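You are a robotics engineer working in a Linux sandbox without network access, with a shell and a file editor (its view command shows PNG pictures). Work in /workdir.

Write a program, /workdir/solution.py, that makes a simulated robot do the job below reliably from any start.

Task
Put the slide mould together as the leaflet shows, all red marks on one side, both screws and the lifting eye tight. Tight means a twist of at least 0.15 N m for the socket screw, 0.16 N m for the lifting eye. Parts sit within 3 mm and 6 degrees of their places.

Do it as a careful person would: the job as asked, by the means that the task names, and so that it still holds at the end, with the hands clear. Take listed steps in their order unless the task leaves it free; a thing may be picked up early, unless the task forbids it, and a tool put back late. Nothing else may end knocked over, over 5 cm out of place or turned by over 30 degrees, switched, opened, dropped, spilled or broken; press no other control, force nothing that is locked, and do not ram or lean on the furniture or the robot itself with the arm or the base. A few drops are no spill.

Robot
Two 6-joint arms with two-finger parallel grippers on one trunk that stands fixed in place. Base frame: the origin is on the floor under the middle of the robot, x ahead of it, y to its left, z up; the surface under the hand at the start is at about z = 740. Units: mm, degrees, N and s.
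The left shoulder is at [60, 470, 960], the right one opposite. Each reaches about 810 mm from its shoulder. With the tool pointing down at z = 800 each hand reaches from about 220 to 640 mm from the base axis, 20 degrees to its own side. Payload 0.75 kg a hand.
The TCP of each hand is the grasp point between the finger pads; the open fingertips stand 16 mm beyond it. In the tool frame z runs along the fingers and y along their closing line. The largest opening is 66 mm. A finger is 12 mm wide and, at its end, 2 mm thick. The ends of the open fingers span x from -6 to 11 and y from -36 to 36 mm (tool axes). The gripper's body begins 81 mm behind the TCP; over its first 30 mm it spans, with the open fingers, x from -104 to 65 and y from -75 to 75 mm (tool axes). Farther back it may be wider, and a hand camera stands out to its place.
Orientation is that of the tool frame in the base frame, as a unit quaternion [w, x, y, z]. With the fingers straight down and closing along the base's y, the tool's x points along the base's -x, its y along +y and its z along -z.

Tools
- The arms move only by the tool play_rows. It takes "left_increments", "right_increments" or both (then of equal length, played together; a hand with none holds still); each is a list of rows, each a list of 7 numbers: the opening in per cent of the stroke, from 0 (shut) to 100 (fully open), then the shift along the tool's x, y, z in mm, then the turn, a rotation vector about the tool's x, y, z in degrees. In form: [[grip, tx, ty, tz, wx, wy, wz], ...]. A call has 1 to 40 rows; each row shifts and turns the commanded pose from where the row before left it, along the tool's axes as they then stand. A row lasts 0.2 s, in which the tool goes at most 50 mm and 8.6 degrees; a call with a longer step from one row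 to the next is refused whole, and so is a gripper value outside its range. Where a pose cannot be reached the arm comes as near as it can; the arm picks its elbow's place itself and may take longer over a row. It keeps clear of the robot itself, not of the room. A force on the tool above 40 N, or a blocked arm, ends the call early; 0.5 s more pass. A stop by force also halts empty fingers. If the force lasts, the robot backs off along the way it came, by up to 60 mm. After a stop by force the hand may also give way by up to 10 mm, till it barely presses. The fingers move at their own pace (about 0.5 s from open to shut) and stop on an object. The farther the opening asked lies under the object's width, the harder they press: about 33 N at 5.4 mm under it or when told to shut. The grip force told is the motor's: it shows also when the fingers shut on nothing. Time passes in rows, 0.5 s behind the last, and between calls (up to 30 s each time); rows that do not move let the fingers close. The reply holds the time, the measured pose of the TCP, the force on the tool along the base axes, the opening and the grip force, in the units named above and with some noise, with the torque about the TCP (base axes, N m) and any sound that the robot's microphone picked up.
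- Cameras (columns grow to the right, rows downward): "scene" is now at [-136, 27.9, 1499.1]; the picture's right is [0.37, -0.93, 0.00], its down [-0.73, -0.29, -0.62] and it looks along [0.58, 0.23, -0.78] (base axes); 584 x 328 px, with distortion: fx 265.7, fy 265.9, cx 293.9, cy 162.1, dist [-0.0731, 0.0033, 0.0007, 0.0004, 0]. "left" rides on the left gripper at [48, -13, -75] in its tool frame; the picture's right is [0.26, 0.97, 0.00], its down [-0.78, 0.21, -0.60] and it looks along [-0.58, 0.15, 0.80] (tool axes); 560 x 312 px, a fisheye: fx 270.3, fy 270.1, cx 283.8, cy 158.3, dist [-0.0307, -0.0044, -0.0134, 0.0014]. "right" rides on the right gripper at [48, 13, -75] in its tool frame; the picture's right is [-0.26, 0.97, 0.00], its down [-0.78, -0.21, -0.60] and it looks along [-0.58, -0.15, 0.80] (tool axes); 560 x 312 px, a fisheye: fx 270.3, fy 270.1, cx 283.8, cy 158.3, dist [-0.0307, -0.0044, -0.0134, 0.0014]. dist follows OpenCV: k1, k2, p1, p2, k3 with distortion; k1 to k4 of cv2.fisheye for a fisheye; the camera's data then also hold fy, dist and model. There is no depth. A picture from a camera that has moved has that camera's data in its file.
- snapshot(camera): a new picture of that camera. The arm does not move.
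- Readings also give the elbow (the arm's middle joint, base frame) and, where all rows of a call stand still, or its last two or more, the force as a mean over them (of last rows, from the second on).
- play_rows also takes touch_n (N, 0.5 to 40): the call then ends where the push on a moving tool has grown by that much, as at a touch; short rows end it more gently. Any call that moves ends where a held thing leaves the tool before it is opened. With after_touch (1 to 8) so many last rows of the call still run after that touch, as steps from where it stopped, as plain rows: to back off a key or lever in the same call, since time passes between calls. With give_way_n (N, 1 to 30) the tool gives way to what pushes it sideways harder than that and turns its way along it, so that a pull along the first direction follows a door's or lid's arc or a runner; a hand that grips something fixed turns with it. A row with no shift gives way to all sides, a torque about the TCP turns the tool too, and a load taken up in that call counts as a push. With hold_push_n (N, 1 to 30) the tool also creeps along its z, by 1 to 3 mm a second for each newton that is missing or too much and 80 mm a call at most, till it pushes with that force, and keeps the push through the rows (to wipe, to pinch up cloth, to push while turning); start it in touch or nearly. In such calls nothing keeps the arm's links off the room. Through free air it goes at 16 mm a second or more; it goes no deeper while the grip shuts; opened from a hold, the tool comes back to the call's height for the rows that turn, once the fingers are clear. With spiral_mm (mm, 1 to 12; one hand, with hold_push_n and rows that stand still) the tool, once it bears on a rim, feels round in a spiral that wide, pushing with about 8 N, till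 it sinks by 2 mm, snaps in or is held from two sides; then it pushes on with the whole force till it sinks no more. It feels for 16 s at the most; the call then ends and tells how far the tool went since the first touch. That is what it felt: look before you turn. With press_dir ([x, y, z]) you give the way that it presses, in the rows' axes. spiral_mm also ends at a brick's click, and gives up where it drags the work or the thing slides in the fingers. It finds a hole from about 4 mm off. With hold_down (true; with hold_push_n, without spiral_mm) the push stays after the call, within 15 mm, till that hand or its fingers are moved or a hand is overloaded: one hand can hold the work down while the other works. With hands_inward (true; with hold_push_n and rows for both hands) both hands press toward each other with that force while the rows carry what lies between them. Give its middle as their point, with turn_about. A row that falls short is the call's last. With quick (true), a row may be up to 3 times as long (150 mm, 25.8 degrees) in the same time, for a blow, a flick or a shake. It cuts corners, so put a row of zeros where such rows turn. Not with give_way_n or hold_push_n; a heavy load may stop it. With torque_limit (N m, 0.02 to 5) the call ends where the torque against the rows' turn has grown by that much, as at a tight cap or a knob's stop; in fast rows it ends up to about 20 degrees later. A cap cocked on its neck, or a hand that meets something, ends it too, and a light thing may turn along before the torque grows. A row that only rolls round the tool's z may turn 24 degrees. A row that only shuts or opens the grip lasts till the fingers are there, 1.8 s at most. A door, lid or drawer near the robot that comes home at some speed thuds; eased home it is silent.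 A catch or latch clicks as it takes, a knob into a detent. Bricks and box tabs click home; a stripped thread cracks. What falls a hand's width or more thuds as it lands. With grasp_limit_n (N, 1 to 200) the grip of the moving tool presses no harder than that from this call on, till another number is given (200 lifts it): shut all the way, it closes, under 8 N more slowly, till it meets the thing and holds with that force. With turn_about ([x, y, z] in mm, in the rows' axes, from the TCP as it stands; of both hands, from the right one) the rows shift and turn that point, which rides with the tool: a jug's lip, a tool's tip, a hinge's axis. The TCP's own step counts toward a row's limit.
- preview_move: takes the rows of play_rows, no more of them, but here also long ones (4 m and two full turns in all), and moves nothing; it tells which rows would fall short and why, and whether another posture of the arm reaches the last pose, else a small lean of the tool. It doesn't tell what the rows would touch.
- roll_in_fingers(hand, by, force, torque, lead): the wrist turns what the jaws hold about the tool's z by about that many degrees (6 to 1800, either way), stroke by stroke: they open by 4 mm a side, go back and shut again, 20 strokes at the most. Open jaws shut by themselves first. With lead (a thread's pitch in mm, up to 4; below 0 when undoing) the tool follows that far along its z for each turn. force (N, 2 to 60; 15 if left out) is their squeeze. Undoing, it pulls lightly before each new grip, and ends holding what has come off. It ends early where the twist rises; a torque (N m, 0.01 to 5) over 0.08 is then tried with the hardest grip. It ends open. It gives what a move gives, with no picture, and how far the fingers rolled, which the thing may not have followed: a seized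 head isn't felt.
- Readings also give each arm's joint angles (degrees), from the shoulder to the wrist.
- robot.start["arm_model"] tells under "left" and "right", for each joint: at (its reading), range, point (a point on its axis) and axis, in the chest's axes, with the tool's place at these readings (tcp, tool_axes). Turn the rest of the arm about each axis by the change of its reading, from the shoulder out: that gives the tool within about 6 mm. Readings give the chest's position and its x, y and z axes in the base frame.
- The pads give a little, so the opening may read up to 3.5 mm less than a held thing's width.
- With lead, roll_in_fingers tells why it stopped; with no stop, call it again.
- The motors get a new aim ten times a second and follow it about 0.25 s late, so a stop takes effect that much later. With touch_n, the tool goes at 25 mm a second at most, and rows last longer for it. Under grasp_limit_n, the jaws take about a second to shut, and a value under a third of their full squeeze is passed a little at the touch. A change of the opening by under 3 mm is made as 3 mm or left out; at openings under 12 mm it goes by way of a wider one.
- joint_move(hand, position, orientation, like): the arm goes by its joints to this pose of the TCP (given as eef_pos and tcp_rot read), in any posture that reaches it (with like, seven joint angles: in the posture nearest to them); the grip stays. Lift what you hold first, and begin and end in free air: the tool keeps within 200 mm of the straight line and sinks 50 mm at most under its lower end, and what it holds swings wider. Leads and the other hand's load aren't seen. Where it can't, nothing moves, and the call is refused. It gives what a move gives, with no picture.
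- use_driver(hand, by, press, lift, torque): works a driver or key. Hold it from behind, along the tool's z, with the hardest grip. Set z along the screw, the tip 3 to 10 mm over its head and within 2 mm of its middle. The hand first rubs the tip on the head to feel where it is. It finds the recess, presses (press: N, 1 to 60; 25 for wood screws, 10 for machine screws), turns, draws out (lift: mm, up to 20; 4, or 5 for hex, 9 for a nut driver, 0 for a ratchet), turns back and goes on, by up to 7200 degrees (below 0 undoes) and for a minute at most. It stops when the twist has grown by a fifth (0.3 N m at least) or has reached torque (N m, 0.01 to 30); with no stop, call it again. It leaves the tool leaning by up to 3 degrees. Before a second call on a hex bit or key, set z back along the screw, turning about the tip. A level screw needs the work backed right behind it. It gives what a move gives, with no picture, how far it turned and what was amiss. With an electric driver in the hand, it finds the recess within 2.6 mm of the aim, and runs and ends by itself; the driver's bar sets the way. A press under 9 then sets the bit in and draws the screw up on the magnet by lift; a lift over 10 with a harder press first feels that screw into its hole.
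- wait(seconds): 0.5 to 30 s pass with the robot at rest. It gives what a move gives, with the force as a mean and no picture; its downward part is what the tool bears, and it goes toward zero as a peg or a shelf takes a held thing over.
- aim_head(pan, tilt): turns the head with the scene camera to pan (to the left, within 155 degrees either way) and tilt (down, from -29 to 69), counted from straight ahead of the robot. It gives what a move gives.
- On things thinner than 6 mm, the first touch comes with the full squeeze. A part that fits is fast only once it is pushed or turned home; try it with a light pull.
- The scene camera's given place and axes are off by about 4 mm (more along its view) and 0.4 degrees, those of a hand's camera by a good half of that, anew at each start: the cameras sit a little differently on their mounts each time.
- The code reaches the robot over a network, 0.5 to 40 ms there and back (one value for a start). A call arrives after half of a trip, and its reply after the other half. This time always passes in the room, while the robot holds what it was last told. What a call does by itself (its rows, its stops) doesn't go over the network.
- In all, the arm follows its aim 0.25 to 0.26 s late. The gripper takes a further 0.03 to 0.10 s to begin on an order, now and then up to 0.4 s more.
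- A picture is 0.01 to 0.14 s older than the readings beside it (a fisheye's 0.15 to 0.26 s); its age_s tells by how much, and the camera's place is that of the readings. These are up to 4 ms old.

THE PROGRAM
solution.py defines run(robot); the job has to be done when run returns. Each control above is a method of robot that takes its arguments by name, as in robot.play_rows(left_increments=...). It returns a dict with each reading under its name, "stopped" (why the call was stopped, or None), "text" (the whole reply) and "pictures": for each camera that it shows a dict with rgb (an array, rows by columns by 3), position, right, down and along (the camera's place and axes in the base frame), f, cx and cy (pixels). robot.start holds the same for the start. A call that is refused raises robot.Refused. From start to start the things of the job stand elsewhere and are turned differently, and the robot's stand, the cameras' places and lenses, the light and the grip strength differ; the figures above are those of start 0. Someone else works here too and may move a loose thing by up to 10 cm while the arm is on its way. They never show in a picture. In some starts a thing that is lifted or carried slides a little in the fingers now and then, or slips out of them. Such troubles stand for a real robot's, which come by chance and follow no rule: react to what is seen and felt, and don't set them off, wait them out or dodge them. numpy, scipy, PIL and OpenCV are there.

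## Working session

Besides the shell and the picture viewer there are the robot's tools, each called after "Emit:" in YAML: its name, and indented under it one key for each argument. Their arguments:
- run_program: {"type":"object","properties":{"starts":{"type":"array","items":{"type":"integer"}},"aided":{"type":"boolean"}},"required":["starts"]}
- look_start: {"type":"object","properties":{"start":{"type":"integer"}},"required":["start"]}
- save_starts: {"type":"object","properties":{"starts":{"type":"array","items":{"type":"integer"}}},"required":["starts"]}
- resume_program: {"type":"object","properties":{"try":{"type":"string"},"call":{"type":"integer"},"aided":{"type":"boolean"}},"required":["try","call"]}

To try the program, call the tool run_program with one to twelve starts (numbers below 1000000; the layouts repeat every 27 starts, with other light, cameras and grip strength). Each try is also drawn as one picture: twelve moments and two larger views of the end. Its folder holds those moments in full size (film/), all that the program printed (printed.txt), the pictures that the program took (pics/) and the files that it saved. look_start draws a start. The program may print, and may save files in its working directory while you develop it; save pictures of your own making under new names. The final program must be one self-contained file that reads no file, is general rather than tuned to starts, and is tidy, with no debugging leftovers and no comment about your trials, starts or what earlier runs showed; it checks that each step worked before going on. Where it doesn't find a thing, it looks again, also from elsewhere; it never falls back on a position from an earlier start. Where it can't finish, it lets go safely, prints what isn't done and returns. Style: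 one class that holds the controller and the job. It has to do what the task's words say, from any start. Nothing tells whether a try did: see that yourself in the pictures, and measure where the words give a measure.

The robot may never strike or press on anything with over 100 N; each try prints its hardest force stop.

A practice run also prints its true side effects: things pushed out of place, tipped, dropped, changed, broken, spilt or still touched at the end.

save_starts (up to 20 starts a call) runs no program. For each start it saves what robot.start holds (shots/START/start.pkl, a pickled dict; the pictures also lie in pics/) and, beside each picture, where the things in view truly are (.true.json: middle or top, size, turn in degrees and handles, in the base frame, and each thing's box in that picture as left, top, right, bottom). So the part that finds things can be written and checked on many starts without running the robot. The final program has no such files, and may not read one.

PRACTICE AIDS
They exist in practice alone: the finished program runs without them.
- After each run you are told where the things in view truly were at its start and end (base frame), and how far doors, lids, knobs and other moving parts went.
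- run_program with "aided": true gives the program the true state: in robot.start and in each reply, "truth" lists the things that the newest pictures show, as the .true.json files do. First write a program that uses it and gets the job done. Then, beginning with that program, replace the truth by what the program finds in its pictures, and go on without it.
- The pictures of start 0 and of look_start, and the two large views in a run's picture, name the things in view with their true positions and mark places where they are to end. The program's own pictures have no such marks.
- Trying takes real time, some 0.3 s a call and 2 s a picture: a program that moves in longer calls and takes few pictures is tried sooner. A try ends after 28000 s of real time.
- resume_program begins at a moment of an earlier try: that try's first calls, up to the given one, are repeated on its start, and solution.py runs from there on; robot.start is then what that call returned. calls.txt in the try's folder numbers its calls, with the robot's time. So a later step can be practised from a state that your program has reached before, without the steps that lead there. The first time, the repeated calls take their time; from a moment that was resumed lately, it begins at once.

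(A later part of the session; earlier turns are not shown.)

```bash
cd /workdir && cat src/c_vision.py
```

```text
# ---------------------------------------------------------------- pictures

def slopes_of(image):
    return [cv2.Sobel(image, cv2.CV_32F, 1 - axis, axis, scale=0.125) for axis in (0, 1)]


def new_view(data):
    """A picture with its camera. screens are things, in the camera's frame, that hide what lies behind them."""
    rgb = np.asarray(data['rgb']).astype(np.float32) + 8
    axes = Rotation.from_matrix(np.array([data['right'], data['down'], data['along']], float).T).as_matrix()
    logs = np.log(cv2.GaussianBlur(rgb, (0, 0), 0.6))
    warmth, redness, level = logs[..., 0] - logs[..., 2], logs[..., 0] - logs[..., 1], logs.mean(2)
    wood = (warmth > 0.35) & (warmth < 0.85) & (redness < 0.4)
    usual = [np.median(layer[wood]) if wood.mean() > 0.02 else other
             for layer, other in ((warmth, 0.6), (redness, 0.22), (level, np.median(level)))]
    grey, red = ramp(warmth, usual[0] - 0.2, usual[0] - 0.4), ramp(redness, usual[1] + 0.1, usual[1] + 0.22)
    light = ramp(level, usual[2] - 0.3, usual[2] - 0.05)
    yellow = ramp(warmth - usual[0] - 2 * (redness - usual[1]), 0.18, 0.38)
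    dark = np.maximum(grey * (1 - light), ramp(level, usual[2] - 0.22, usual[2] - 0.42) * (1 - red))
    return Record(data=data, pose=frame(data['position'], axes), fisheye=data['model'] == 'fisheye', screens=[],
                  size=level.shape,
                  slopes=slopes_of(cv2.GaussianBlur(np.sqrt(rgb) * 12, (0, 0), 0.7)),
                  tint_slopes=slopes_of(np.dstack([warmth * 120] * 3)),
                  colours={'grey': grey, 'light': grey * light, 'dark': dark, 'red': red,
                           'yellow': yellow, 'any': np.max([grey, dark, red, yellow], 0)})


def new_body(shape, pose):
    return Record(shape=shape, pose=pose)


def project(view, points):
    """Pixels of points in the camera's frame."""
    data, k = view.data, view.data['dist']
    x, y, z = points[..., 0], points[..., 1], points[..., 2]
    if view.fisheye:
        radius = np.hypot(x, y) + 1e-9
        angle = np.arctan2(radius, z)
        t = np.minimum(angle, 1.2) ** 2
        scale = angle * (1 + t * (k[0] + t * (k[1] + t * (k[2] + t * k[3])))) / radius
        u, v = x * scale, y * scale
    else:
        x, y = x / np.maximum(z, 1), y / np.maximum(z, 1)
        t = np.minimum(x * x + y * y, 3)
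        scale = 1 + t * (k[0] + t * (k[1] + t * k[4]))
        u = x * scale + 2 * k[2] * x * y + k[3] * (t + 2 * x * x)
        v = y * scale + 2 * k[3] * x * y + k[2] * (t + 2 * y * y)
    return np.stack([u * data['f'] + data['cx'], v * data['fy'] + data['cy']], -1)


def in_picture(view, pixels, border=3):
    u, v = pixels[..., 0], pixels[..., 1]
    good = (u > border) & (u < view.size[1] - 1 - border) & (v > border) & (v < view.size[0] - 1 - border)
    if view.fisheye:
        good &= np.hypot(u - view.data['cx'], v - view.data['cy']) < 0.95 * view.data['f']
    return good


def past_trunk(view, points):
    """Tells which points in the base frame the trunk doesn't hide; all of them for a view in the tool's frame."""
    eye, x, z = view.pose[:3, 3], points[..., 0], points[..., 2]
    over = (x - TRUNK_FRONT) * (eye[2] - z) > (x - eye[0]) * (TRUNK_TOP - z)
    return (eye[2] < 0) | (z > TRUNK_TOP) | (x > TRUNK_FRONT) & (over | (eye[2] < TRUNK_TOP))


def screens_in(view):
    return [new_body(screen.shape, view.pose @ screen.pose) for screen in view.screens]


def uncovered(view, bodies):
    """A picture that is 1 where none of the bodies or screens shows, and 0 elsewhere."""
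    mask = np.zeros(view.size, np.uint8)
    for body in list(bodies) + screens_in(view):
        local = inverse(view.pose) @ body.pose
        for solid in body.shape.solids:
            points = carry(local, solid.points)
            if (points[:, 2] > 0).any():
                pixels = project(view, points[points[:, 2] > 0]).round().astype(np.int32)
                cv2.fillConvexPoly(mask, cv2.convexHull(pixels), 1)
    return (1 - cv2.dilate(mask, np.ones((5, 5)))).astype(np.float32)


def sample(view, image, points):
    """An image's values at a grid of points in the base frame; 0 outside the picture."""
    pixels = project(view, carry(inverse(view.pose), points)).astype(np.float32)
    return cv2.remap(image, pixels[..., 0], pixels[..., 1], cv2.INTER_LINEAR) * in_picture(view, pixels, 1)


def grid(xs, ys, z):
    return np.stack([*np.meshgrid(xs, ys, indexing='ij'), np.full((len(xs), len(ys)), float(z))], -1)


def new_ground(area, others=(), floor=TABLE, on=None, allowed=None, blind=None):
    """A level area (x0, x1, y0, y1) to be searched. The others and blind places count for nothing.

    allowed and blind tell, for places in the base frame, which come into question and which cannot be judged."""
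    return Record(area=area, others=others, floor=floor, on=on, allowed=allowed or (lambda places: True),
                  blind=blind or (lambda places: np.False_))


def peaks_of(score, possible, xs, ys, yaw, count):
    """The highest peaks of a map of scores: each one's score, x, y and the yaw."""
    peaks = np.flatnonzero((score >= cv2.dilate(score, np.ones((7, 7)))) & possible)
    return [(float(score.flat[index]), xs[index // len(ys)], ys[index % len(ys)], yaw)
            for index in peaks[np.argsort(-score.flat[peaks])[:count]]]


def distinct(peaks, floor, count):
    """Upright frames at the best of the peaks that differ from each other."""
    best = []
    for _, x, y, yaw in sorted(peaks, reverse=True):
        pose = flat(x, y, floor, yaw)
        if len(best) < count and all(np.linalg.norm(pose[:3, 3] - other[:3, 3]) > 12
                                     or angle_between(pose[:3, 0], other[:3, 0]) > 35 for other in best):
            best.append(pose)
    return best


def spot(view, marks, ground, yaws, pitch, count):
    """The upright frames on a ground where a pattern of colours fits best.

    marks are groups of a colour, a weight and points."""
    area, floor = ground.area, ground.floor
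    pad = int(max(np.hypot(*points[:, :2].T).max() for _, _, points in marks) / pitch) + 1
    xs, ys = (low + pitch * np.arange(-pad, int((high - low) / pitch) + 1 + pad) for low, high in (area[:2], area[2:]))
    rows, columns = len(xs) - 2 * pad, len(ys) - 2 * pad
    clear, layers, peaks = uncovered(view, ground.others), {}, []
    possible = ground.allowed(grid(xs[pad:-pad], ys[pad:-pad], floor))
    for yaw in yaws:
        score = np.zeros((rows, columns), np.float32)
        for colour, weight, points in marks:
            cells = np.round(carry(flat(0, 0, 0, yaw), points) / (pitch, pitch, 1.5 * pitch)).astype(int) + (pad, pad, 0)
            total = np.zeros_like(score)
            for i, j, level in cells:
                if (colour, level) not in layers:
                    plane = grid(xs, ys, floor + 1.5 * pitch * level)
                    shown = past_trunk(view, plane) & ~ground.blind(plane)
                    layers[colour, level] = sample(view, view.colours[colour] * clear, plane) * shown
                total += layers[colour, level][i:i + rows, j:j + columns]
            score += total * (weight / len(cells))
        peaks += peaks_of(score, possible, xs[pad:-pad], ys[pad:-pad], yaw, count)
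    return distinct(peaks, floor, count)


def colour_scores(view, marks, ground, poses):
    """How well a pattern of colours fits at each of some places of a ground."""
    clear, scores = uncovered(view, ground.others), 0.0
    for colour, weight, points in marks:
        there = spread_over(poses, points)
        shown = past_trunk(view, there) & ~ground.blind(there)
        scores += weight * (sample(view, view.colours[colour] * clear, there) * shown).mean(1)
    return scores


def edge_maps(view, plane, clear):
    """For twelve directions, how strong an edge the picture shows that runs that way, on a level grid."""
    pixels = project(view, carry(inverse(view.pose), plane)).astype(np.float32)
    gx, gy = (cv2.remap(slope, pixels[..., 0], pixels[..., 1], cv2.INTER_LINEAR) for slope in view.slopes)
    xx, xy, yy = (gx * gx).mean(2), (gx * gy).mean(2), (gy * gy).mean(2)
    shown, (ahead, aside), maps = sample(view, clear, plane) * past_trunk(view, plane), np.gradient(pixels, axis=(0, 1)), []
    for angle in np.arange(12) * np.pi / 12:
        u, v = np.moveaxis(unit(ahead * np.cos(angle) + aside * np.sin(angle)), -1, 0)
        along = np.abs(xx * u * u + 2 * xy * u * v + yy * v * v)
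        strength = np.clip(np.sqrt(np.abs(xx + yy - along)) - 2 * np.sqrt(along) - 0.8, 0, None)
        maps.append(cv2.dilate((np.minimum(1, 1.5 * strength / (strength + 2.5)) * shown).astype(np.float32), np.ones((2, 2))))
    return np.array(maps)


def scan(view, shape, rest, ground, yaws, pitch, count, tile=70):
    """The upright frames on a ground where the edges of a low, resting shape fit best."""
    area, eye = ground.area, view.pose[:3, 3]
    points = carry(rest, np.vstack([solid.points for solid in shape.solids]))
    level, pad = ground.floor + 0.7 * points[:, 2].max(), int(np.linalg.norm(points, axis=1).max() / pitch) + 12
    xs, ys = (low + pitch * np.arange(-pad, int((high - low) / pitch) + 1 + pad) for low, high in (area[:2], area[2:]))
    plane = grid(xs, ys, level)
    maps, peaks = edge_maps(view, plane, uncovered(view, ground.others)) * ~ground.blind(plane), []
    for i0 in range(pad, len(xs) - pad, tile):
        for j0 in range(pad, len(ys) - pad, tile):
            tx, ty = xs[i0:min(i0 + tile, len(xs) - pad)], ys[j0:min(j0 + tile, len(ys) - pad)]
            possible = ground.allowed(grid(tx, ty, ground.floor))
            for yaw in yaws if np.any(possible) else ():
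                pose = flat(tx.mean(), ty.mean(), ground.floor, yaw) @ rest
                edges = facing(shape, carry(inverse(pose), eye))
                if len(edges) < 8:
                    continue
                edges = edges[np.linspace(0, len(edges) - 1, min(len(edges), 70)).astype(int)]
                rays = carry(pose, np.array([edges[:, :3], edges[:, :3] + 0.1 * edges[:, 3:6]])) - eye
                starts, ends = (eye + rays * (level - eye[2]) / rays[..., 2:])[..., :2]
                ways = np.round(np.arctan2(*(ends - starts).T[::-1]) * 12 / np.pi).astype(int) % 12
                cells = np.round((starts - (tx.mean(), ty.mean())) / pitch).astype(int).clip(-pad, pad) + (i0, j0)
                score = sum(maps[way, i:i + len(tx), j:j + len(ty)] for way, (i, j) in zip(ways, cells)) / len(ways)
                peaks += peaks_of(score, possible, tx, ty, yaw, count)
    return distinct(peaks, ground.floor, count)


def visible(view, body, bodies):
    """The edges of a body that the picture shows."""
    edges = facing(body.shape, carry(inverse(body.pose), view.pose[:3, 3]))
    edges = edges[in_picture(view, project(view, carry(inverse(view.pose) @ body.pose, edges[:, :3])))]
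    points = carry(body.pose, edges[:, :3])
    good = past_trunk(view, points)
    for others, margin in ((bodies, 0), (screens_in(view), 0.9)):
        for other in others:
            back = inverse(other.pose)
            eye, there = carry(back, view.pose[:3, 3]), carry(back, points)
            there = there + 0.8 * unit(eye - there)
            for solid in other.shape.solids:
                good &= ~blocked(eye, there, solid.planes, -0.35 if other is body else margin)
    return edges[good]


def trace(view, pose, edges):
    """Camera-frame points, pixels and unit normals in the picture of a body's edges."""
    local = inverse(view.pose) @ pose
    points = carry(local, edges[:, :3])
    pixels = project(view, points)
    along = unit(project(view, points + 0.1 * edges[:, 3:6] @ local[:3, :3].T) - pixels)
    return points, pixels, np.c_[-along[:, 1], along[:, 0]]


def wiped(view, bodies):
    """The picture without the edges that known bodies account for."""
    keep = np.ones(view.size, np.uint8)
    for body in bodies:
        rings = new_body(Record(**{**vars(body.shape), 'rods': []}), body.pose)
        _, pixels, normals = trace(view, body.pose, visible(view, rings, bodies))
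        half = 3 * view.data['f'] / np.linalg.norm(body.pose[:3, 3] - view.pose[:3, 3])
        for pixel, along in zip(pixels, half * normals[:, ::-1] * (1, -1)):
            cv2.line(keep, *(tuple(int(value) for value in (pixel + sign * along).round()) for sign in (-1, 1)), 0, 3)
    return Record(**{**vars(view), 'slopes': [slope * keep[..., None] for slope in view.slopes]})


def match(slopes, pixels, normals, shades, width):
    """Offset along each normal, and strength (0 to 1), of the best edge within about width pixels."""
    reach = int(np.ceil(2 * width + 1.5))
    steps = np.arange(-reach, reach + 0.1, 0.5)
    line = (pixels[:, None] + steps[:, None] * normals[:, None]).astype(np.float32)
    gx, gy = (cv2.remap(s, line[..., 0], line[..., 1], cv2.INTER_CUBIC) for s in slopes)
    nx, ny = normals[:, 0, None, None], normals[:, 1, None, None]
    across, along = gx * nx + gy * ny, gy * nx - gx * ny
    power = np.sqrt((across ** 2).mean(2))
    strength = np.clip(power - 0.8 * np.sqrt((along ** 2).mean(2)) - 0.8, 0, None)
    strength = strength / (strength + 2.5) * (across.sum(2) * shades[:, None] >= 0)
    left, middle, right = power[:, :-2], power[:, 1:-1], power[:, 2:]
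    peak = (middle > left) & (middle >= right)
    offsets = steps[1:-1] + 0.25 * (right - left) / np.maximum(2 * middle - left - right, 1e-6) * peak
    strength = strength[:, 1:-1] * peak
    best = (strength * np.exp(-0.5 * (offsets / width) ** 2)).argmax(1)
    rows = np.arange(len(best))
    return offsets[rows, best], strength[rows, best]


def fit(view, bodies, origin, spread, doubt, others=(), tinted=False):
    """Moves bodies, as one, till their edges agree with the picture; they may be off by about doubt (mm).

    spread (mm, degrees) bounds the move along the axes of origin, a frame that goes with them. Gives where
    origin then is, the share of edges found (in all, and for each body) and how firmly they hold it there."""
    spread = np.array(spread, float)
    free = spread > 0
    distance = np.mean([np.linalg.norm(body.pose[:3, 3] - view.pose[:3, 3]) for body in bodies])
    first = np.clip(doubt * view.data['f'] / distance, 1.2, 16)
    widths = np.r_[np.geomspace(first, 0.8, int(4 + 2.5 * np.log(first))), 0.8]
    places = [inverse(origin) @ body.pose for body in bodies]
    total = np.zeros(6)
    for index, width in enumerate(widths):
        now = [new_body(body.shape, origin @ place) for body, place in zip(bodies, places)]
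        if index % 4 == 0:
            edges = [visible(view, body, now + list(others)) for body in now]
        firmness, pull, scores = np.zeros((6, 6)), np.zeros(6), []
        for body, place, rows in zip(now, places, edges):
            if not len(rows):
                scores.append(0.0)
                continue
            points, pixels, normals = trace(view, body.pose, rows)
            offsets, strength = match(view.tint_slopes if tinted else view.slopes, pixels, normals, rows[:, 6], width)
            near = max(0.8, 0.45 * view.data['f'] / distance)
            scores.append(float(np.mean(np.minimum(1, 2 * strength) * np.exp(-0.5 * (offsets / near) ** 2))))
            weights = strength / (1 + (offsets / (0.7 * width)) ** 2) ** 2 / (0.8 * width + 0.2) ** 2
            gain = np.stack([((project(view, points + 0.05 * axis) - pixels) * normals).sum(1) / 0.05
                             for axis in np.eye(3)], 1) @ view.pose[:3, :3].T @ origin[:3, :3]
            slope = np.c_[gain, np.radians(np.cross(carry(place, rows[:, :3]), gain))] * free
            firmness += slope.T @ (slope * weights[:, None])
            pull += slope.T @ (weights * offsets)
        prior = np.diag(1 / np.where(free, spread, 1) ** 2)
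        step = np.linalg.solve(firmness + prior, pull - prior @ total) * free
        total += step
        origin = moved(origin, step)
    seen = [len(rows) for rows in edges]
    return Record(pose=origin, score=np.dot(scores, seen) / max(10, sum(seen)), scores=scores, seen=seen,
                  firmness=firmness)


def washer_over(view, hole):
    """Where a washer lies over a dark hole, going by what it hides of it, and how large a share that is."""
    steps = np.arange(-20, 20.1, 0.25)
    plane = grid(steps, steps, 1.6)
    level = sample(view, np.asarray(view.data['rgb']).mean(2).astype(np.float32), carry(hole, plane))
    eye, radius = carry(inverse(hole), view.pose[:3, 3]), np.hypot(plane[..., 0], plane[..., 1])
    inside = np.linalg.norm((plane - eye * 1.6 / eye[2])[..., :2], axis=-1) < 4
    bright = ramp(level / (np.median(level[(radius > 5) & (radius < 10)]) + 1), 0.4, 0.65)
    ring = ((radius > 4.3) & (radius < 8)).astype(float)
    hidden = cv2.filter2D((2 * bright - 1) * inside / inside.sum(), -1, ring, borderType=cv2.BORDER_CONSTANT)
    best = np.argmax(hidden - 0.004 * radius)
    return hole @ frame(plane.reshape(-1, 3)[best] * (1, 1, 0)), hidden.flat[best]


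def marks_of(shape, colour, rest):
    """Points within a resting shape, which should show its colour, and beside it, which should show the table.

    The sides of a part take on the table's colour, so only the top counts of a low one."""
    def within(cloud):
        local = carry(inverse(rest), cloud)
        return np.any([(local @ s.planes[:, :3].T + s.planes[:, 3]).max(1) < 0 for s in shape.solids], 0)

    points = carry(rest, np.vstack([solid.points for solid in shape.solids]))
    size = np.ptp(points, axis=0)
    cloud = np.random.default_rng(0).uniform(points.min(0) - (10, 10, 0), points.max(0) + (10, 10, 0), (20000, 3))
    inside = within(cloud)
    gap = cKDTree(cloud[inside, :2]).query(cloud[:, :2])[0]
    count = int(np.clip(np.linalg.norm(size), 40, 90))
    if size.max() < 100 and size[2] < 30:
        colour = colour if colour in ('yellow', 'red') else 'grey'
        depth = cKDTree(cloud[gap > 0.7, :2]).query(cloud[:, :2])[0]
        top = cloud[inside & (depth > 2) & ~within(cloud + 2 * Z)][:count]
        return [(colour, 1.0, top), (colour, -1.0, lifted(cloud[(gap > 1.5) & (gap < 6), :2][:count], 0.75 * top[:, 2].mean()))]
    depth = cKDTree(cloud[~inside]).query(cloud)[0]
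    sure = depth > min(5, 0.55 * depth.max())
    if size[0] > 100:
        sure &= ~within(cloud + 4 * Z)
    return [(colour, 1.0, cloud[sure][:count]), ('any', -1.0, cloud[(gap > 6) & (gap < 14)][:count])]
```

```bash
cd /workdir && cat src/d_arm.py; cat dev/g_debug.py
```

```text
# ---------------------------------------------------------------- arms

DOWN = np.diag([-1.0, 1.0, -1.0])
UPPER_ARM, FOREARM, HAND = np.array([59.5, 0, 300]), 300.0, 199.75
LINKS = (0 * Z, 0 * Z, UPPER_ARM, FOREARM * Z, 0 * Z, 0 * Z)
LOWEST = np.array([-175, -104, 2, -174, 6, -174.0])
HIGHEST = np.array([175, 75, 178, 174, 125, 174.0])
STEEPEST = 69.6
LIFTABLE = 12.6
STROKE = 66.0
LAG = np.array([[0, 0, -0.15, 0], [0.15, 0.15, -0.4, -0.09], [0.1, 0.05, -0.3, -0.05],
                [0, 0, -0.3, 0], [0, 0, -0.32, 0], [0, 0, -0.3, 0]])


def new_arm(name, side):
    """told is the arm as its readings have it. root and zeros say where it truly stands and points.

    lag weighs the terms of lag_terms for each joint, and lag_doubt is the covariance of those weights."""
    root = frame((60, 470 * side, 960))
    return Record(name=name, sign=-side, told=Record(root=root, sign=-side, zeros=np.zeros(6)), root=root,
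                  zeros=np.zeros(6), park=frame((250, 600 * side, 1050), DOWN), aim=None, command=None, opening=STROKE, mounts=[], mount=None,
                  lag=LAG.copy(), lag_doubt=np.tile(np.diag([0.3, 0.05, 0.15, 0.03]) ** 2, (6, 1, 1)),
                  part=None, route=None, grasp=None, hold=None, gripped=None, bumped=False, load=None, parked=False, view=None, opening_read=STROKE)


def joint_axes(arm):
    return Z * arm.sign, Y, Y, Z * arm.sign, Y, Z * arm.sign


def links(arm, joints):
    """Frames at the shoulder's two joints, the elbow, the wrist's three joints and the TCP."""
    frames = [arm.root]
    for angle, axis, link in zip(joints, joint_axes(arm), LINKS):
        frames.append(frames[-1] @ frame(link, turn(axis * angle)))
    return frames[1:] + [frames[-1] @ frame(HAND * Z)]


def pose_at(arm, joints):
    return links(arm, joints)[-1]


def reach_at(arm, height):
    """How far out from the shoulder the wrist can get, at a height over it."""
    elbow = turn(Y * (STEEPEST + arm.zeros[1])) @ UPPER_ARM
    bent = elbow[0] + np.sqrt(np.clip(FOREARM ** 2 - (height - elbow[2]) ** 2, 0, None))
    stretched = np.sqrt(np.clip((np.linalg.norm(UPPER_ARM) + FOREARM) ** 2 - height ** 2, 0, None))
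    return np.where(height < 2 * elbow[2], bent, stretched)


def solve(arm, poses, slack=0):
    """Joint angles for poses of the TCP, and how many mm of reach each leaves to spare (below 0: out of reach).

    A joint may be past its range by slack (degrees); it is then held at the end of it."""
    local = inverse(arm.root) @ poses
    wrist = local[..., :3, 3] - HAND * local[..., :3, 2]
    upper, span = np.linalg.norm(UPPER_ARM), np.linalg.norm(wrist, axis=-1)
    bend = np.arccos(np.clip((span ** 2 - upper ** 2 - FOREARM ** 2) / (2 * upper * FOREARM), -1, 1))
    kink = np.arctan2(UPPER_ARM[0], UPPER_ARM[2])
    pitch = np.arccos(wrist[..., 2] / span) - np.arctan2(FOREARM * np.sin(bend), upper + FOREARM * np.cos(bend)) + bend
    swing = np.arctan2(wrist[..., 1], wrist[..., 0])
    side = np.stack([-np.sin(swing), np.cos(swing), 0 * swing], -1)
    ahead = np.stack([np.cos(swing) * np.sin(pitch), np.sin(swing) * np.sin(pitch), np.cos(pitch)], -1)
    rest = np.stack([np.cross(side, ahead), side, ahead], -2) @ local[..., :3, :3]
    joints = np.degrees(np.stack([arm.sign * swing, pitch - bend - kink, bend + kink,
                                  arm.sign * np.arctan2(rest[..., 1, 2], rest[..., 0, 2]),
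                                  np.arccos(np.clip(rest[..., 2, 2], -1, 1)),
                                  arm.sign * np.arctan2(rest[..., 2, 1], -rest[..., 2, 0])], -1))
    read = (joints - arm.zeros + 180) % 360 - 180
    allowed = ((read > LOWEST - slack) & (read < HIGHEST + slack)).all(-1) & (span > 170)
    joints = (read.clip(LOWEST, HIGHEST) if slack else read) + arm.zeros
    return joints, np.where(allowed, reach_at(arm, wrist[..., 2]) - np.hypot(wrist[..., 0], wrist[..., 1]), -1)


def as_read(arm, poses):
    """Many true poses of the TCP, as the arm's readings would have them."""
    out = arm.told.root
    for angles, axis, link in zip((solve(arm, poses)[0] - arm.zeros).T, joint_axes(arm), LINKS):
        steps = np.tile(frame(link), (len(poses), 1, 1))
        steps[:, :3, :3] = Rotation.from_rotvec(np.outer(angles, axis), degrees=True).as_matrix()
        out = out @ steps
    return out @ frame(HAND * Z)


def within_reach(arm, pose, spare=12):
    """The pose, drawn toward the shoulder as far as that is needed to reach it."""
    wrist = carry(pose, -HAND * Z) - arm.root[:3, 3]
    return shifted(pose, -unit(wrist * (1, 1, 0)) * max(0, np.hypot(*wrist[:2]) - reach_at(arm, wrist[2]) + spare))


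def lag_terms(arm, joints, way):
    """What each joint's lag behind its command grows with: gravity's torque on it, and the way it is going."""
    frames = links(arm, joints)
    masses = [(2, (frames[1] + frames[2])[:3, 3] / 2, 0.8), (3, (frames[2] + frames[3])[:3, 3] / 2, 0.7),
              (6, carry(frames[5], 70 * Z), 1.1)]
    if arm.load:
        masses.append((6, carry(frames[6], arm.load.place), arm.load.mass))
    torque = np.array([sum(-0.00981 * mass * np.cross(link[:3, :3] @ axis, place - link[:3, 3])[2]
                           for last, place, mass in masses if index < last)
                       for index, (link, axis) in enumerate(zip(frames, joint_axes(arm)))])
    return np.c_[np.ones(6), torque, way, way * np.abs(torque)]


def strain(arm, tools, load):
    """Gravity's torque on the shoulder (N m) at each of many poses. Above LIFTABLE it can hold and sink, but not lift."""
    pitch = np.radians(solve(arm, tools)[0][..., 1])
    hand, wrist, weight = np.moveaxis(spread_over(inverse(arm.root) @ tools, [(70 - HAND) * Z, -HAND * Z, load.place]), -2, 0)
    outward = unit(wrist * (1, 1, 0))
    elbow = UPPER_ARM[0] * np.cos(pitch) + UPPER_ARM[2] * np.sin(pitch)
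    return 0.00981 * (0.75 * elbow + ((0.35 * wrist + 1.1 * hand + load.mass * weight) * outward).sum(-1))


def spare_shoulder(arm, here, path):
    """Joint angles along the same way of the TCP, with the tool tilted wherever the shoulder would have to lift too much."""
    eased = [here]
    for joints in path:
        frames = links(arm, joints)
        if joints[1] < eased[-1][1] and strain(arm, frames[-1], arm.load) > LIFTABLE:
            tools = np.array([frame(frames[-1][:3, 3], turn(frames[1][:3, 1] * angle) @ frames[-1][:3, :3])
                              for angle in np.arange(0, 20, 0.25)])
            options, spare = solve(arm, tools)
            enough = (options[:, 1] >= eased[-1][1]) | (np.r_[spare[1:], 0] < 3)
            joints = options[enough.argmax()]
        eased.append(joints)
    return np.array(eased[1:])


def learn_lag(arm, joints, run, lag):
    """Updates the weights of the joints that have just gone some way (run), from the lag that they show."""
    terms = lag_terms(arm, joints, np.sign(run))
    errors = lag - (terms * arm.lag).sum(1)
    arm.lag_doubt[:, 0, 0] += 0.08 ** 2
    for joint in np.flatnonzero(np.abs(run) > 0.8):
        doubt = arm.lag_doubt[joint]
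        gain = doubt @ terms[joint] / (terms[joint] @ doubt @ terms[joint] + 0.2 ** 2)
        arm.lag[joint] += gain * np.clip(errors[joint], -1.5, 1.5)
        doubt -= np.outer(gain, terms[joint] @ doubt)


def joint_path(arm, poses):
    joints, spare = solve(arm, np.array([within_reach(arm, pose, 2) for pose in poses]), 5)
    if (spare < 0).any():
        raise RuntimeError(f'the {arm.name} arm cannot reach there')
    return joints


def straight(arm, start, end, step):
    """Poses along a straight line, about step (mm) apart."""
    gap = step_between(start, end)
    count = int(max(np.linalg.norm(gap[:3]) / step, np.linalg.norm(gap[3:]) / 8)) + 1
    return [between(start, end, (index + 1) / count) for index in range(count)]


def aimed(arm, tool, opening):
    """The hand's latest picture as if taken from a pose of the tool, with the fingers and their load in the way."""
    view = Record(**vars(arm.view))
    view.pose = tool @ arm.mount
    view.screens = [new_body(finger_shape(opening), inverse(arm.mount))]
    if arm.part:
        view.screens.append(new_body(arm.part.shape, inverse(arm.mount) @ arm.hold))
    return view


def viewpoints(arm, point, distance, tilts, rolls, lowest=0):
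    """Poses of the tool from which the hand's camera looks at a point."""
    target = carry(arm.mount, distance * unit(Z - 0.2 * Y))
    tools = []
    for roll in rolls:
        for tilt in tilts:
            axes = turn(Z * heading(point - arm.root[:3, 3])) @ turn(-Y * tilt) @ DOWN @ turn(Z * roll)
            tool = frame(point - axes @ target, axes)
            tools.append(raised(tool, max(0, lowest - tool[2, 3])))
    return tools


def new_sighting(arm, joints, view, thing, found):
    """A thing's pose as a hand's camera saw it, with the weights that its misfit gets in the thing's own frame."""
    lever = np.cross(np.eye(3), found.pose[:3, :3] @ thing.kind.middle)
    gain = np.block([[found.pose[:3, :3], np.radians(lever.T @ found.pose[:3, :3])], [np.zeros((3, 3)), found.pose[:3, :3]]])
    doubt = np.linalg.inv(gain.T @ found.firmness @ gain + 1e-3 * np.eye(6)) + np.diag([0.4] * 3 + [0.1] * 3) ** 2
    return Record(arm=arm, joints=joints, name=thing.name, pose=inverse(view.pose) @ found.pose,
                  weight=np.linalg.cholesky(np.linalg.inv(doubt)).T)


def calibrate(arms, sightings, guesses):
    """Finds each arm's joint zeros and root from sightings of things that lie flat on the table.

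    guesses says roughly where those things lie. Gives where they do lie, and each sighting's misfit."""
    names = sorted({sighting.name for sighting in sightings})
    spread = np.r_[np.tile([3] * 6 + [8, 8, 2, 0.4, 0.4], len(arms)), np.tile([10, 10, 2], len(names))]

    def apply(values):
        for arm, own in zip(arms, values[:11 * len(arms)].reshape(-1, 11)):
            arm.zeros, arm.root = own[:6], moved(arm.told.root, np.r_[own[6:], 0])
        return {name: moved(guesses[name], [x, y, 0, 0, 0, yaw])
                for name, (x, y, yaw) in zip(names, values[11 * len(arms):].reshape(-1, 3))}

    def misfits(values):
        places = apply(values)
        seen = [pose_at(s.arm, s.joints + s.arm.zeros) @ s.arm.mount @ s.pose for s in sightings]
        return np.concatenate([s.weight @ step_between(pose, places[s.name]) for s, pose in zip(sightings, seen)]
                              + [values / spread])

    values = least_squares(misfits, np.zeros(len(spread)), x_scale=spread, max_nfev=5).x
    result = least_squares(misfits, values, x_scale=spread, loss='soft_l1', max_nfev=10)
    return apply(result.x), np.sqrt((result.fun[:-len(spread)].reshape(-1, 6) ** 2).mean(1))


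import pickle,os,time,traceback
np.set_printoptions(precision=2,suppress=True,linewidth=200)
NAMES={'mould base':'base','tread insert':'insert','last core':'core','parts rack':'rack','guide pin':'pin','socket screw':'screw','sprue bush':'bush','lifting eye':'eye'}
DBG=Record(out=None,calls=[],truth={},T={},n=0,lags=[],views=[],summary=[],trouble=0)
class Skip(KeyboardInterrupt): pass
def wrap(a): return (a+180)%360-180
def _log(s,*a):
    if DBG.out is None: DBG.out=open('out.txt','w');os.makedirs('dbg',exist_ok=True)
    print('%d'%len(DBG.calls),*[('%.2f'%x if isinstance(x,(float,np.floating)) else np.array(x) if isinstance(x,list) and x and isinstance(x[0],float) else x) for x in a],file=DBG.out,flush=True)
    if a[0]=='TROUBLE':
        DBG.summary.append('%d:%s'%(len(DBG.calls),str(a[1])[:60]));DBG.trouble+=1
        pickle.dump(dict(things=[(t.name,t.pose,t.on and t.on.name,t.place) for t in s.things],wall=s.wall,clutter=s.clutter,offside=s.offside,arms=[(a.root,a.zeros) for a in s.arms]),open('dbg/state%d.pkl'%len(DBG.calls),'wb')) if 'no way' in str(a[1]) or 'no room' in str(a[1]) else 0
        if DBG.trouble>MAXTROUBLE or sum('nowhere' in x for x in DBG.summary[-2:])==2: raise Skip
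def _record(s,tool,o,r):
    DBG.calls.append((tool,o,{k:v for k,v in r.items() if k not in('pictures','text')}))
    if r.get('truth'):
        DBG.T={}
        for t in r['truth']: DBG.T.setdefault(NAMES.get(t['name'],t['name']),[]).append(t)
        DBG.truth.update(DBG.T)
    ex=[l for l in r['text'].split('\n') if not l.startswith(('left_','right_','time_s','chest','head pan','taken','stops so far')) and 'allow a turn' not in l]
    if ex: s.log('  !',' | '.join(ex).replace('; the commanded pose is now the measured one',''))
def _truth(name,p):
    L=DBG.T.get(name,[])
    if not L: return 'T?'
    t=min(L,key=lambda t:np.linalg.norm(np.array(t['centre'])-p));return t
def _cmp(thing,pose):
    c=middle_of(thing,pose) if thing.name!='eye' else carry(pose,(0,0,26));t=_truth(thing.name,c)
    if t=='T?': return t
    return 'dT %s yaw %d tilt %d foot %d(%d)'%((c-t['centre'])[:2].round(1),0 if thing.kind.round else wrap(yaw_of(pose)-t['yaw']),t['tilt'],t['foot_top_z'][0]-740,pose[2,3]-740)
def _draw(v,bodies,name,others=(),tinted=False):
    s=2;im=cv2.resize((255*(np.asarray(v.data['rgb'])/255.)**.8).astype(np.uint8),None,fx=s,fy=s,interpolation=cv2.INTER_CUBIC)
    for b in bodies:
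        e=visible(v,b,list(bodies)+list(others))
        if not len(e): continue
        _,px,n=trace(v,b.pose,e);o,st=match(v.tint_slopes if tinted else v.slopes,px,n,e[:,6],.8)
        for p,oo,ss in zip(px,o,st): cv2.circle(im,tuple(np.round(((p+.5)*s-.5)*16).astype(int)),14,(0,255,0) if abs(oo)<1 and ss>.15 else (255,0,255),-1,cv2.LINE_AA,4)
    im=im[::-1,::-1] if v.fisheye else im
    cv2.imwrite('dbg/%04d_%s.jpg'%(len(DBG.calls),name.replace(' ','')),im[...,::-1],[cv2.IMWRITE_JPEG_QUALITY,88])
def _note_fit(s,what,v,thing,f):
    s.log(' ',what,thing.name,f.score,f.seen if len(f.seen)<3 else sum(f.seen),step_between(thing.pose,f.pose) if thing.pose is not None else '',_cmp(thing,f.pose))
    _draw(v,[new_body(thing.shape,f.pose)]+[new_body(r.shape,f.pose@r.place) for r in s.riders(thing)],what+'_'+thing.name,s.near(f.pose[:3,3],thing),thing.name=='eye' and f.pose[2,3]<770)
def _note_guesses(s,v,thing,G):
    s.log('  guesses',thing.name,'hand' if v.fisheye else 'scene',' '.join('(%d,%d %d e%d c%d)'%(*middle_of(thing,g.pose)[:2],yaw_of(g.pose),g.score*100,g.colour*100) for g in G[:5]),_cmp(thing,G[0].pose) if G else '')
    if G: _draw(v,[new_body(thing.shape,g.pose) for g in G[:1]],'guess_'+thing.name,(),thing.name=='eye')
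def _note_hold(s,v,arm,b):
    P=s.tool(arm)@b.pose;pv=frame(arm.grasp.middle);s.log('  hold',arm.part.name,b.score,b.seen,step_between(pv,b.pose@inverse(arm.hold)@pv),'tilt %.1f'%angle_between(P[:3,2],Z),_cmp(arm.part,P))
    _draw(v,[new_body(arm.part.shape,b.pose)],'hold_'+arm.part.name)
def _note_view(s,arm,v):
    DBG.views.append(dict(call=len(DBG.calls),arm=arm.name,data={k:x for k,x in v.data.items() if k!='rgb'},tool=s.tool(arm),mount=arm.mount.copy(),opening=arm.opening_read,part=arm.part and arm.part.name,hold=arm.hold,joints=s.joints(arm),
        things=[(t.name,t.pose,t.on and t.on.name,t.place) for t in s.things],T=DBG.T))
def _note_lag(s,arm,q,run,free):
    if free: DBG.lags.append((arm.name,q,run,s.joints(arm)-arm.aim,s.joints(arm)-q,arm.load and (arm.load.place,arm.load.mass)))
def _note_route(s,part,r):
    G=r.start@r.grasp.pose;H=r.end@r.grasp.pose
    s.log('ROUTE t=%d'%s.now['time_s'],part.name,r.arm.name,'grasp',r.number,'cost %.1f'%r.cost,'lean %d->%d'%(angle_between(G[:3,2],-Z),angle_between(H[:3,2],-Z)),r.start[:3,3].round(),'->',r.end[:3,3].round(),'seat' if r.seat else 'table')
def _note_calibration(s):
    for a in s.arms: s.log('zeros',a.name,a.zeros,step_between(a.told.root,a.root))
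def _note_world(s):
    for t in s.things[:8]:
        DBG.T=DBG.truth;s.log('world',t.name,None if t.pose is None else (t.pose[:2,3].round(),_cmp(t,t.pose)))
def _rel(s,part):
    c=middle_of(part) if part.name!='eye' else carry(part.pose,(0,0,26));t=_truth(part.name,c);B=DBG.truth.get('base')
    if t=='T?' or not B: return None
    B=flat(*B[0]['centre'][:2],TABLE,B[0]['yaw']);return carry(inverse(B),t['centre'])[:2]-carry(inverse(s.base.pose),c)[:2],t['foot_top_z'][0]-part.pose[2,3],t['tilt']
def _note_done(s,part,h):
    r=_rel(s,part);s.log('DONE' if part.done else 'NOTHOME',part.name,h,_cmp(part,part.pose),r and r[0])
    if part.done and r and (np.linalg.norm(r[0])>3.5 or r[2]>3 or abs(r[1])>2.5): DBG.summary.append('%d:BAD %s %s'%(len(DBG.calls),part.name,r))
    if not part.done: DBG.summary.append('%d:NOTHOME %s'%(len(DBG.calls),part.name))
    if part.name==STOPAFTER and all(t.done for t in s.things if t.name==part.name): raise KeyboardInterrupt
def _note_stroke(s,arm,part,turned,angle,width,stop,poses,twist,error,shift,sag):
    s.log('  stroke %d +%d of %d'%(turned,angle,10*len(poses)-10),'w',width,'stop' if stop else '','lim',twist,'err',error,'shift',shift[:2],'sag',sag,'tq',s.reading(arm,'torque')[2],'w',s.reading(arm,'opening'))
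    if STROKELOOK: s.call('snapshot',camera=arm.name);t=_truth(part.name,s.tool(arm)[:3,3]);s.log('     ',t if t=='T?' else (t['centre'],t['yaw'],t['tilt'],t['foot_top_z']))
for _k,_v in list(globals().items()):
    if _k in('_log','_record') or _k.startswith('_note_'): setattr(MouldJob,_k[1:],_v)
MAXTROUBLE,STOPAFTER,STROKELOOK,DROP,DROPONLY=6,None,False,0,None
_call,_glide,_assemble=MouldJob.call,MouldJob.glide,MouldJob.assemble;RNG=np.random.default_rng();DBG.free=False;DBG.dropped=0
def call(s,tool,**o):
    arm=tool=='play_rows' and next(a for a in s.arms if a.name+'_increments' in o)
    if arm and DROP and DBG.free and arm.part and DBG.dropped<1 and (not DROPONLY or arm.part.name in DROPONLY):
        key=arm.name+'_increments';rows=o[key]
        for k,r in enumerate(rows):
            if RNG.random()<np.linalg.norm(r[1:4])/DROP*{'pin':.5,'cavity plate':2,'top plate':2}.get(arm.part.name,1):
                rows=[[100*min(66,arm.grasp.width+10)/66 if i>=k else r[0],*r[1:]] for i,r in enumerate(rows[:k+2])]
                reply=_call(s,tool,**{**o,key:rows});DBG.dropped+=1;s.log('INJECTED',arm.part.name,(s.tool(arm)@arm.hold)[:3,3].round())
                return dict(reply,stopped='it left the tool')
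    return _call(s,tool,**o)
def glide(s,arm,path,free=True,**o):
    DBG.free=free
    try: return _glide(s,arm,path,free,**o)
    finally: DBG.free=False
def assemble(s,name,seat):
    DBG.trouble=DBG.dropped=0
    try: _assemble(s,name,seat)
    except (Skip,RuntimeError):
        DBG.summary.append('SKIP '+name);s.log('SKIP',name)
        if KINDS[name].large or not DROP: raise KeyboardInterrupt
        L=[t for t in s.things if t.name==name and not t.done];max(L,key=lambda t:(t.last is not None)+len(t.tried)).done=True
        for a in s.arms:
            if a.part: s.lay_down(a)
        s.recover()
MouldJob.call,MouldJob.glide,MouldJob.assemble=call,glide,assemble
def run(robot):
    s=MouldJob(robot);t=time.process_time()
    try: s.run()
    except KeyboardInterrupt: pass
    except Exception: s.log(traceback.format_exc());print('CRASH',traceback.format_exc()[-300:])
    finally:
        print('t=%d cpu=%d done=%d'%(s.now['time_s'],time.process_time()-t,sum(t.done for t in s.things)),'; '.join(DBG.summary).replace('the ','').replace(' slipped out of fingers','!').replace(' is nowhere to be seen',' LOST')[:600])
        pickle.dump(dict(calls=DBG.calls,views=DBG.views,lags=DBG.lags),open('log.pkl','wb'))
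```

```bash
cd /workdir && cat dev/ex.sh; bash dev/ex.sh 041_start54 860 1080 '' 170 | grep -v "guesses\|  ! " | head -90
```

```text
#!/bin/bash
# ex.sh run lo hi [pattern] [width]
awk -v a=$2 -v b=$3 '$1>=a && $1<=b' /workdir/runs/$1/out.txt | grep -E "${4:-.}" | sed -E 's/ +/ /g; s/\[ /[/g; s/\. /.0 /g' | cut -c1-${5:-170}
861 hold washer 0.63 [30] [0.05 0.19 0.04 0.02 0.18 -0.0 ] tilt 0.2 dT [-1.5 1.8] yaw 0 tilt 0 foot 81(81)
861 track base 0.65 266 [0.45 0.03 0.63 0.05 -0.01 -0.01] dT [-2.0 2.5] yaw 0 tilt 0 foot 0(0)
862 closing in [1.27 0.37 -1.0 ]
864 closing in [-0.74 -0.81 -0.15]
866 closing in [-0.3 0.07 2.63]
873 under base 0.62 280 [0.61 0.05 0.71 0.05 -0.15 0.35] dT [-2.1 3.1] yaw 0 tilt 0 foot 0(0)
873 washer [0.0 -1.25] 0.10
873 seated washer 0.37 [36] [0.01 -0.54 0.66 0.15 0.05 0.35] dT [-1.3 0.9] yaw 0 tilt 0 foot 63(63)
873 lies [0.0 -1.26 0.0 0.0 0.0 0.0 ] True
873 DONE washer 0.00 dT [-1.6 2.3] yaw 0 tilt 0 foot 63(63) [0.67 0.46]
873 ROUTE t=1619 washer right grasp 9 cost 17.2 lean 24->24 [458.0 -195.0 770.] -> [377.0 82.0 803.] seat
877 track rack 0.78 288 [0.94 -0.37 -0.41 0.04 -0.12 -0.26] dT [-0.3 -0.9] yaw 0 tilt 0 foot 0(0)
877 sight washer 0.92 [36] [0.12 -0.1 0.0 0.0 0.0 0.0 ] dT [-0.0 -0.8] yaw 0 tilt 0 foot 30(30)
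881 track rack 0.76 235 [-0.56 0.37 0.26 0.02 -0.1 0.12] dT [0.1 -0.3] yaw 0 tilt 0 foot 0(0)
881 sight washer 0.91 [36] [0.25 0.23 0.0 0.0 0.0 0.0 ] dT [0.4 -0.6] yaw 0 tilt 0 foot 30(30)
882 at grasp [0.71 1.6 -0.01]
883 shut 14.00 of 16
887 hold washer 0.76 [26] [-0.62 -0.11 0.26 -0.03 0.05 0.01] tilt 0.5 dT [1.1 -0.3] yaw 0 tilt 7 foot 77(77)
890 hold washer 0.69 [26] [-0.26 -0.58 0.17 0.0 -0.04 -0.0 ] tilt 0.0 dT [-0.1 0.1] yaw 0 tilt 7 foot 79(80)
890 track base 0.64 298 [-0.46 0.11 1.69 -0.35 -0.14 0.16] dT [-2.3 2.6] yaw 0 tilt 0 foot 0(1)
891 closing in [0.93 -0.25 1.38]
893 closing in [-0.24 3.31 1.37]
895 closing in [0.46 -1.06 1.48]
897 closing in [-0.05 1.38 1.34]
904 under base 0.64 391 [-0.98 0.49 1.53 0.02 -0.09 -0.06] dT [-2.5 1.6] yaw 0 tilt 0 foot 0(1)
904 washer [0.5 3.5] 0.48
904 seated washer 0.58 [36] [-0.11 2.64 1.55 0.09 -0.0 -0.06] dT [-0.9 0.7] yaw 0 tilt 0 foot 63(64)
904 lies [0.59 3.51 -0.0 0.0 0.0 0.0 ] True
904 NOTHOME washer inf dT [-0.9 0.8] yaw 0 tilt 0 foot 63(62) [1.16 1.48]
904 ROUTE t=1664 washer left grasp 15 cost 9.6 lean 0->0 [376.0 84.0 803.] -> [377.0 80.0 803.] seat
908 track base 0.63 404 [1.29 -1.23 0.54 -0.2 -0.03 -0.06] dT [-1.6 3.0 ] yaw 0 tilt 0 foot 0(0)
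908 sight washer 0.53 [36] [-0.4 -0.07 0.0 0.0 0.0 0.0 ] dT [-0.2 2.1] yaw 0 tilt 0 foot 63(62)
911 track base 0.58 370 [-0.11 -0.15 0.43 -0.27 -0.02 -0.08] dT [-1.4 2.9] yaw 0 tilt 0 foot 0(0)
911 sight washer 0.31 [36] [-0.35 0.05 0.0 0.0 0.0 0.0 ] dT [-0.4 1.9] yaw 0 tilt 0 foot 63(62)
911 ROUTE t=1682 washer left grasp 16 cost 15.5 lean 6->6 [377.0 85.0 803.] -> [378.0 82.0 803.] seat
914 track base 0.68 397 [0.0 0.13 0.46 -0.27 -0.0 0.18] dT [-1.5 2.9] yaw 0 tilt 0 foot 0(0)
914 sight washer 0.67 [36] [-0.19 -0.06 0.0 0.0 0.0 0.0 ] dT [-0.3 1.7] yaw 0 tilt 0 foot 63(62)
917 track base 0.61 358 [0.15 -0.07 0.23 -0.22 0.06 -0.0 ] dT [-1.5 3.1] yaw 0 tilt 0 foot 0(0)
917 sight washer 0.57 [36] [0.19 0.07 0.0 0.0 0.0 0.0 ] dT [-0.2 2.0 ] yaw 0 tilt 0 foot 63(62)
918 at grasp [0.0 -0.15 1.22]
921 shut 14.00 of 16
925 hold washer 0.78 [26] [2.25 0.14 -0.21 0.01 0.0 -0.0 ] tilt 0.9 dT [-1.2 1.3] yaw 0 tilt 1 foot 109(110)
928 hold washer 0.54 [26] [-0.29 -0.11 0.02 0.01 0.14 -0.0 ] tilt 0.2 dT [-1.4 0.7] yaw 0 tilt 0 foot 82(82)
928 track base 0.63 308 [-0.0 0.12 0.43 -0.3 -0.08 -0.02] dT [-1.6 3.0 ] yaw 0 tilt 0 foot 0(0)
929 closing in [-0.86 0.99 -0.74]
931 closing in [0.27 -0.32 -0.7 ]
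938 under base 0.69 329 [0.31 0.06 0.84 -0.11 0.04 -0.17] dT [-1.7 3.4] yaw 0 tilt 0 foot 0(0)
938 washer [2.0 -0.75] 0.34
938 seated washer 0.55 [36] [1.85 -0.25 0.76 -0.04 -0.11 -0.17] dT [-0.2 1.8] yaw 0 tilt 0 foot 63(63)
938 lies [2.09 -0.75 -0.0 0.0 0.0 0.0 ] True
938 NOTHOME washer inf dT [-0.1 1.7] yaw 0 tilt 0 foot 63(62) [2.07 1.35]
938 ROUTE t=1713 washer left grasp 15 cost 10.0 lean 0->0 [380.0 82.0 803.] -> [378.0 82.0 803.] seat
941 track base 0.81 237 [0.19 1.33 0.55 0.08 -0.09 -0.05] dT [-3.0 3.4] yaw 0 tilt 0 foot 0(0)
941 sight washer 0.78 [36] [-0.31 0.03 0.0 0.0 0.0 0.0 ] dT [-1.7 1.8] yaw 0 tilt 0 foot 63(62)
944 track base 0.76 221 [-0.08 -0.35 0.47 0.1 -0.12 0.02] dT [-2.6 3.3] yaw 0 tilt 0 foot 0(0)
944 sight washer 0.72 [36] [-0.12 0.11 0.0 0.0 0.0 0.0 ] dT [-1.5 1.8] yaw 0 tilt 0 foot 63(62)
945 at grasp [-0.39 -1.07 0.98]
948 shut 14.00 of 16
952 hold washer 0.84 [26] [0.67 -0.01 0.02 -0.01 0.03 -0.0 ] tilt 0.5 dT [-1.4 1.2] yaw 0 tilt 0 foot 110(111)
955 hold washer 0.73 [26] [-0.01 -0.07 -0.0 0.0 -0.01 0.0 ] tilt 0.5 dT [-0.9 1.1] yaw 0 tilt 0 foot 76(76)
955 track base 0.65 310 [-0.52 -1.17 0.55 -0.23 -0.13 0.18] dT [-1.5 2.9] yaw 0 tilt 0 foot 0(0)
956 closing in [0.19 -0.14 -0.56]
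963 under base 0.65 354 [-0.15 -0.0 0.66 -0.17 -0.01 -0.01] dT [-1.4 2.8] yaw 0 tilt 0 foot 0(0)
963 washer [1.75 -0.75] 0.29
963 seated washer 0.37 [36] [0.62 -0.76 0.53 0.01 -0.17 -0.01] dT [-0.3 1.0 ] yaw 0 tilt 0 foot 63(63)
963 lies [1.79 -0.73 -0.0 0.0 0.0 0.0 ] True
963 NOTHOME washer inf dT [-0.1 1.1] yaw 0 tilt 0 foot 63(62) [2.04 1.05]
963 ROUTE t=1757 washer left grasp 15 cost 10.0 lean 0->0 [380.0 81.0 803.] -> [378.0 82.0 803.] seat
966 track base 0.82 220 [-0.0 1.51 0.62 0.08 0.09 -0.09] dT [-2.9 2.7] yaw 0 tilt 0 foot 0(0)
966 sight washer 0.78 [36] [-0.05 0.33 0.0 0.0 0.0 0.0 ] dT [-1.7 1.3] yaw 0 tilt 0 foot 63(62)
969 track base 0.76 216 [-0.17 -0.38 0.45 0.08 0.03 -0.07] dT [-2.5 2.5] yaw 0 tilt 0 foot 0(0)
969 sight washer 0.71 [36] [0.13 0.16 0.0 0.0 0.0 0.0 ] dT [-1.2 1.4] yaw 0 tilt 0 foot 63(62)
970 at grasp [-0.18 -0.41 1.11]
973 shut 14.00 of 16
977 hold washer 0.91 [26] [0.23 0.01 -0.01 -0.01 -0.08 0.0 ] tilt 0.1 dT [-2.2 1.1] yaw 0 tilt 0 foot 108(108)
980 hold washer 0.62 [25] [-0.06 0.12 0.03 0.01 0.2 -0.0 ] tilt 0.4 dT [-0.8 1.6] yaw 0 tilt 0 foot 80(80)
980 track base 0.65 315 [-0.02 -1.14 0.62 -0.19 -0.03 0.17] dT [-1.4 2.6] yaw 0 tilt 0 foot 0(0)
981 closing in [-1.02 -0.7 0.19]
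983 closing in [-0.72 -0.29 -0.42]
985 closing in [0.65 4.01 -0.66]
987 closing in [0.97 -5.03 -0.06]
994 under base 0.63 354 [0.82 0.38 0.81 -0.12 -0.09 -0.01] dT [-1.9 3.4] yaw 0 tilt 0 foot 0(0)
994 washer [2.0 -5.] 0.59
994 seated washer 0.47 [36] [0.35 -4.41 0.71 0.09 -0.12 -0.01] dT [-0.8 1.2] yaw 0 tilt 0 foot 63(63)
994 lies [2.0 -5.08 0.0 0.0 0.0 0.0 ] True
994 NOTHOME washer inf dT [-0.7 1.4] yaw 0 tilt 0 foot 63(63) [2.29 0.83]
994 ROUTE t=1808 washer left grasp 15 cost 10.0 lean 0->0 [380.0 77.0 803.] -> [378.0 82.0 803.] seat
997 track base 0.83 222 [-0.23 1.13 0.59 0.1 -0.05 -0.12] dT [-2.9 3.0 ] yaw 0 tilt 0 foot 0(0)
997 sight washer 0.78 [36] [-0.15 -0.25 0.0 0.0 0.0 0.0 ] dT [-1.9 0.8] yaw 0 tilt 0 foot 63(63)
1000 track base 0.77 210 [-0.05 0.03 0.5 0.15 0.01 0.06] dT [-2.9 3.0 ] yaw 0 tilt 0 foot 0(0)
```

```bash
cd /workdir && cat dev/mont.py; ls runs/041_start54/dbg | grep -E "^(0938|0963|0994|0955|0904)"; cat dev/views.py
```

```text
import sys,cv2,numpy as np
# usage: mont.py out cols scale rot files...
out,cols,sc,rot=sys.argv[1],int(sys.argv[2]),float(sys.argv[3]),int(sys.argv[4]); fs=sys.argv[5:]
ims=[]
for f in fs:
    im=cv2.imread(f)
    if rot and 'scene' not in f: im=im[::-1,::-1].copy()
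    im=cv2.resize(im,(int(560*sc),int(312*sc)),interpolation=cv2.INTER_CUBIC if sc>=1 else cv2.INTER_AREA)
    cv2.putText(im,f.split('/')[-1][:-4],(3,14),0,0.5,(0,255,255),1)
    ims.append(im)
while len(ims)%cols: ims.append(np.zeros_like(ims[0]))
cv2.imwrite(out,np.vstack([np.hstack(ims[i:i+cols]) for i in range(0,len(ims),cols)]))
0904_seated_washer.jpg
0904_under_base.jpg
0938_seated_washer.jpg
0938_under_base.jpg
0955_hold_washer.jpg
0955_track_base.jpg
0963_seated_washer.jpg
0963_under_base.jpg
0994_seated_washer.jpg
0994_under_base.jpg
# offline replay of a logged hand view: job,v=replay(run,call)
exec(open('/workdir/dev/lib.py').read())
exec(compile(open('src/f_job.py').read(),'f_job.py','exec'))
_L={}
class _R: start={}
for _n in re.findall(r'self\.(note_\w+|log|record)\(',open('src/f_job.py').read()) if (re:=__import__('re')) else []: setattr(MouldJob,_n,lambda *a:None)
def logged(run):
    if run not in _L: _L[run]=pickle.load(open(f'runs/{run}/log.pkl','rb'))
    return _L[run]
def picture(run,call):
    F=sorted((f for f in glob.glob(f'runs/{run}/pics/*.png') if '/000_' not in f),key=lambda f:int(f.split('/')[-1].split('_')[0]))
    return F[sum(c[0]=='snapshot' for c in logged(run)['calls'][:call])-1]
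def replay(run,call):
    V=next(v for v in logged(run)['views'] if v['call']==call)
    f=picture(run,call)
    v=new_view(dict(V['data'],rgb=cv2.imread(f)[...,::-1]))
    s=MouldJob(_R());s.calibrated=True;s.wall=np.zeros((len(MAP_X),len(MAP_Y)));s.offside=s.clutter=s.wall>1
    for t,(n,pose,on,place) in zip(s.things,V['things']): t.pose,t.on,t.place=pose,on and s.thing(on),place
    arm=s.arms[V['arm']=='right'];arm.view,arm.mount,arm.hold=v,V['mount'],V['hold']
    arm.part=V['part'] and next(t for t in s.things if t.name==V['part'] and t.pose is None)
    s.V=V;s.arm=arm
    return s,aimed(arm,V['tool'],V['opening'])
import json
def scene_at(run,call,later=0):
    f=picture(run,call);d=json.load(open(f[:-3]+'json'));d=d.get('camera',d)
    v=new_view(dict(d,rgb=cv2.imread(f)[...,::-1]))
    V=next(x for x in logged(run)['views'] if x['call']>=call+later);s,_=replay(run,V['call'])
    B=[b for t in s.things[:5] if t.pose is not None and t.on is None for b in [t]+s.riders(t)]
    f=fit(v,B,v.pose,(6,6,8,.5,.5,.5),12);v.pose=v.pose@inverse(f.pose)@v.pose;s.scene=v;s.chart()
    return s,v
def show(G,t,n=4): return ' '.join('(%d,%d,%d %d e%d c%d)'%(*middle_of(t,g.pose),yaw_of(g.pose),g.score*100,g.colour*100) for g in G[:n])
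```

```bash
cd /workdir && python3 -c "
import cv2,numpy as np
fs=['0955_track_base','0963_under_base','0963_seated_washer','0938_seated_washer']
I=[cv2.imread('runs/041_start54/dbg/%s.jpg'%f) for f in fs]
I=[i[60:560,200:950] for i in I]
cv2.imwrite('v/a.png',np.vstack([np.hstack(I[:2]),np.hstack(I[2:])]))"
```

```text
(no output)
```

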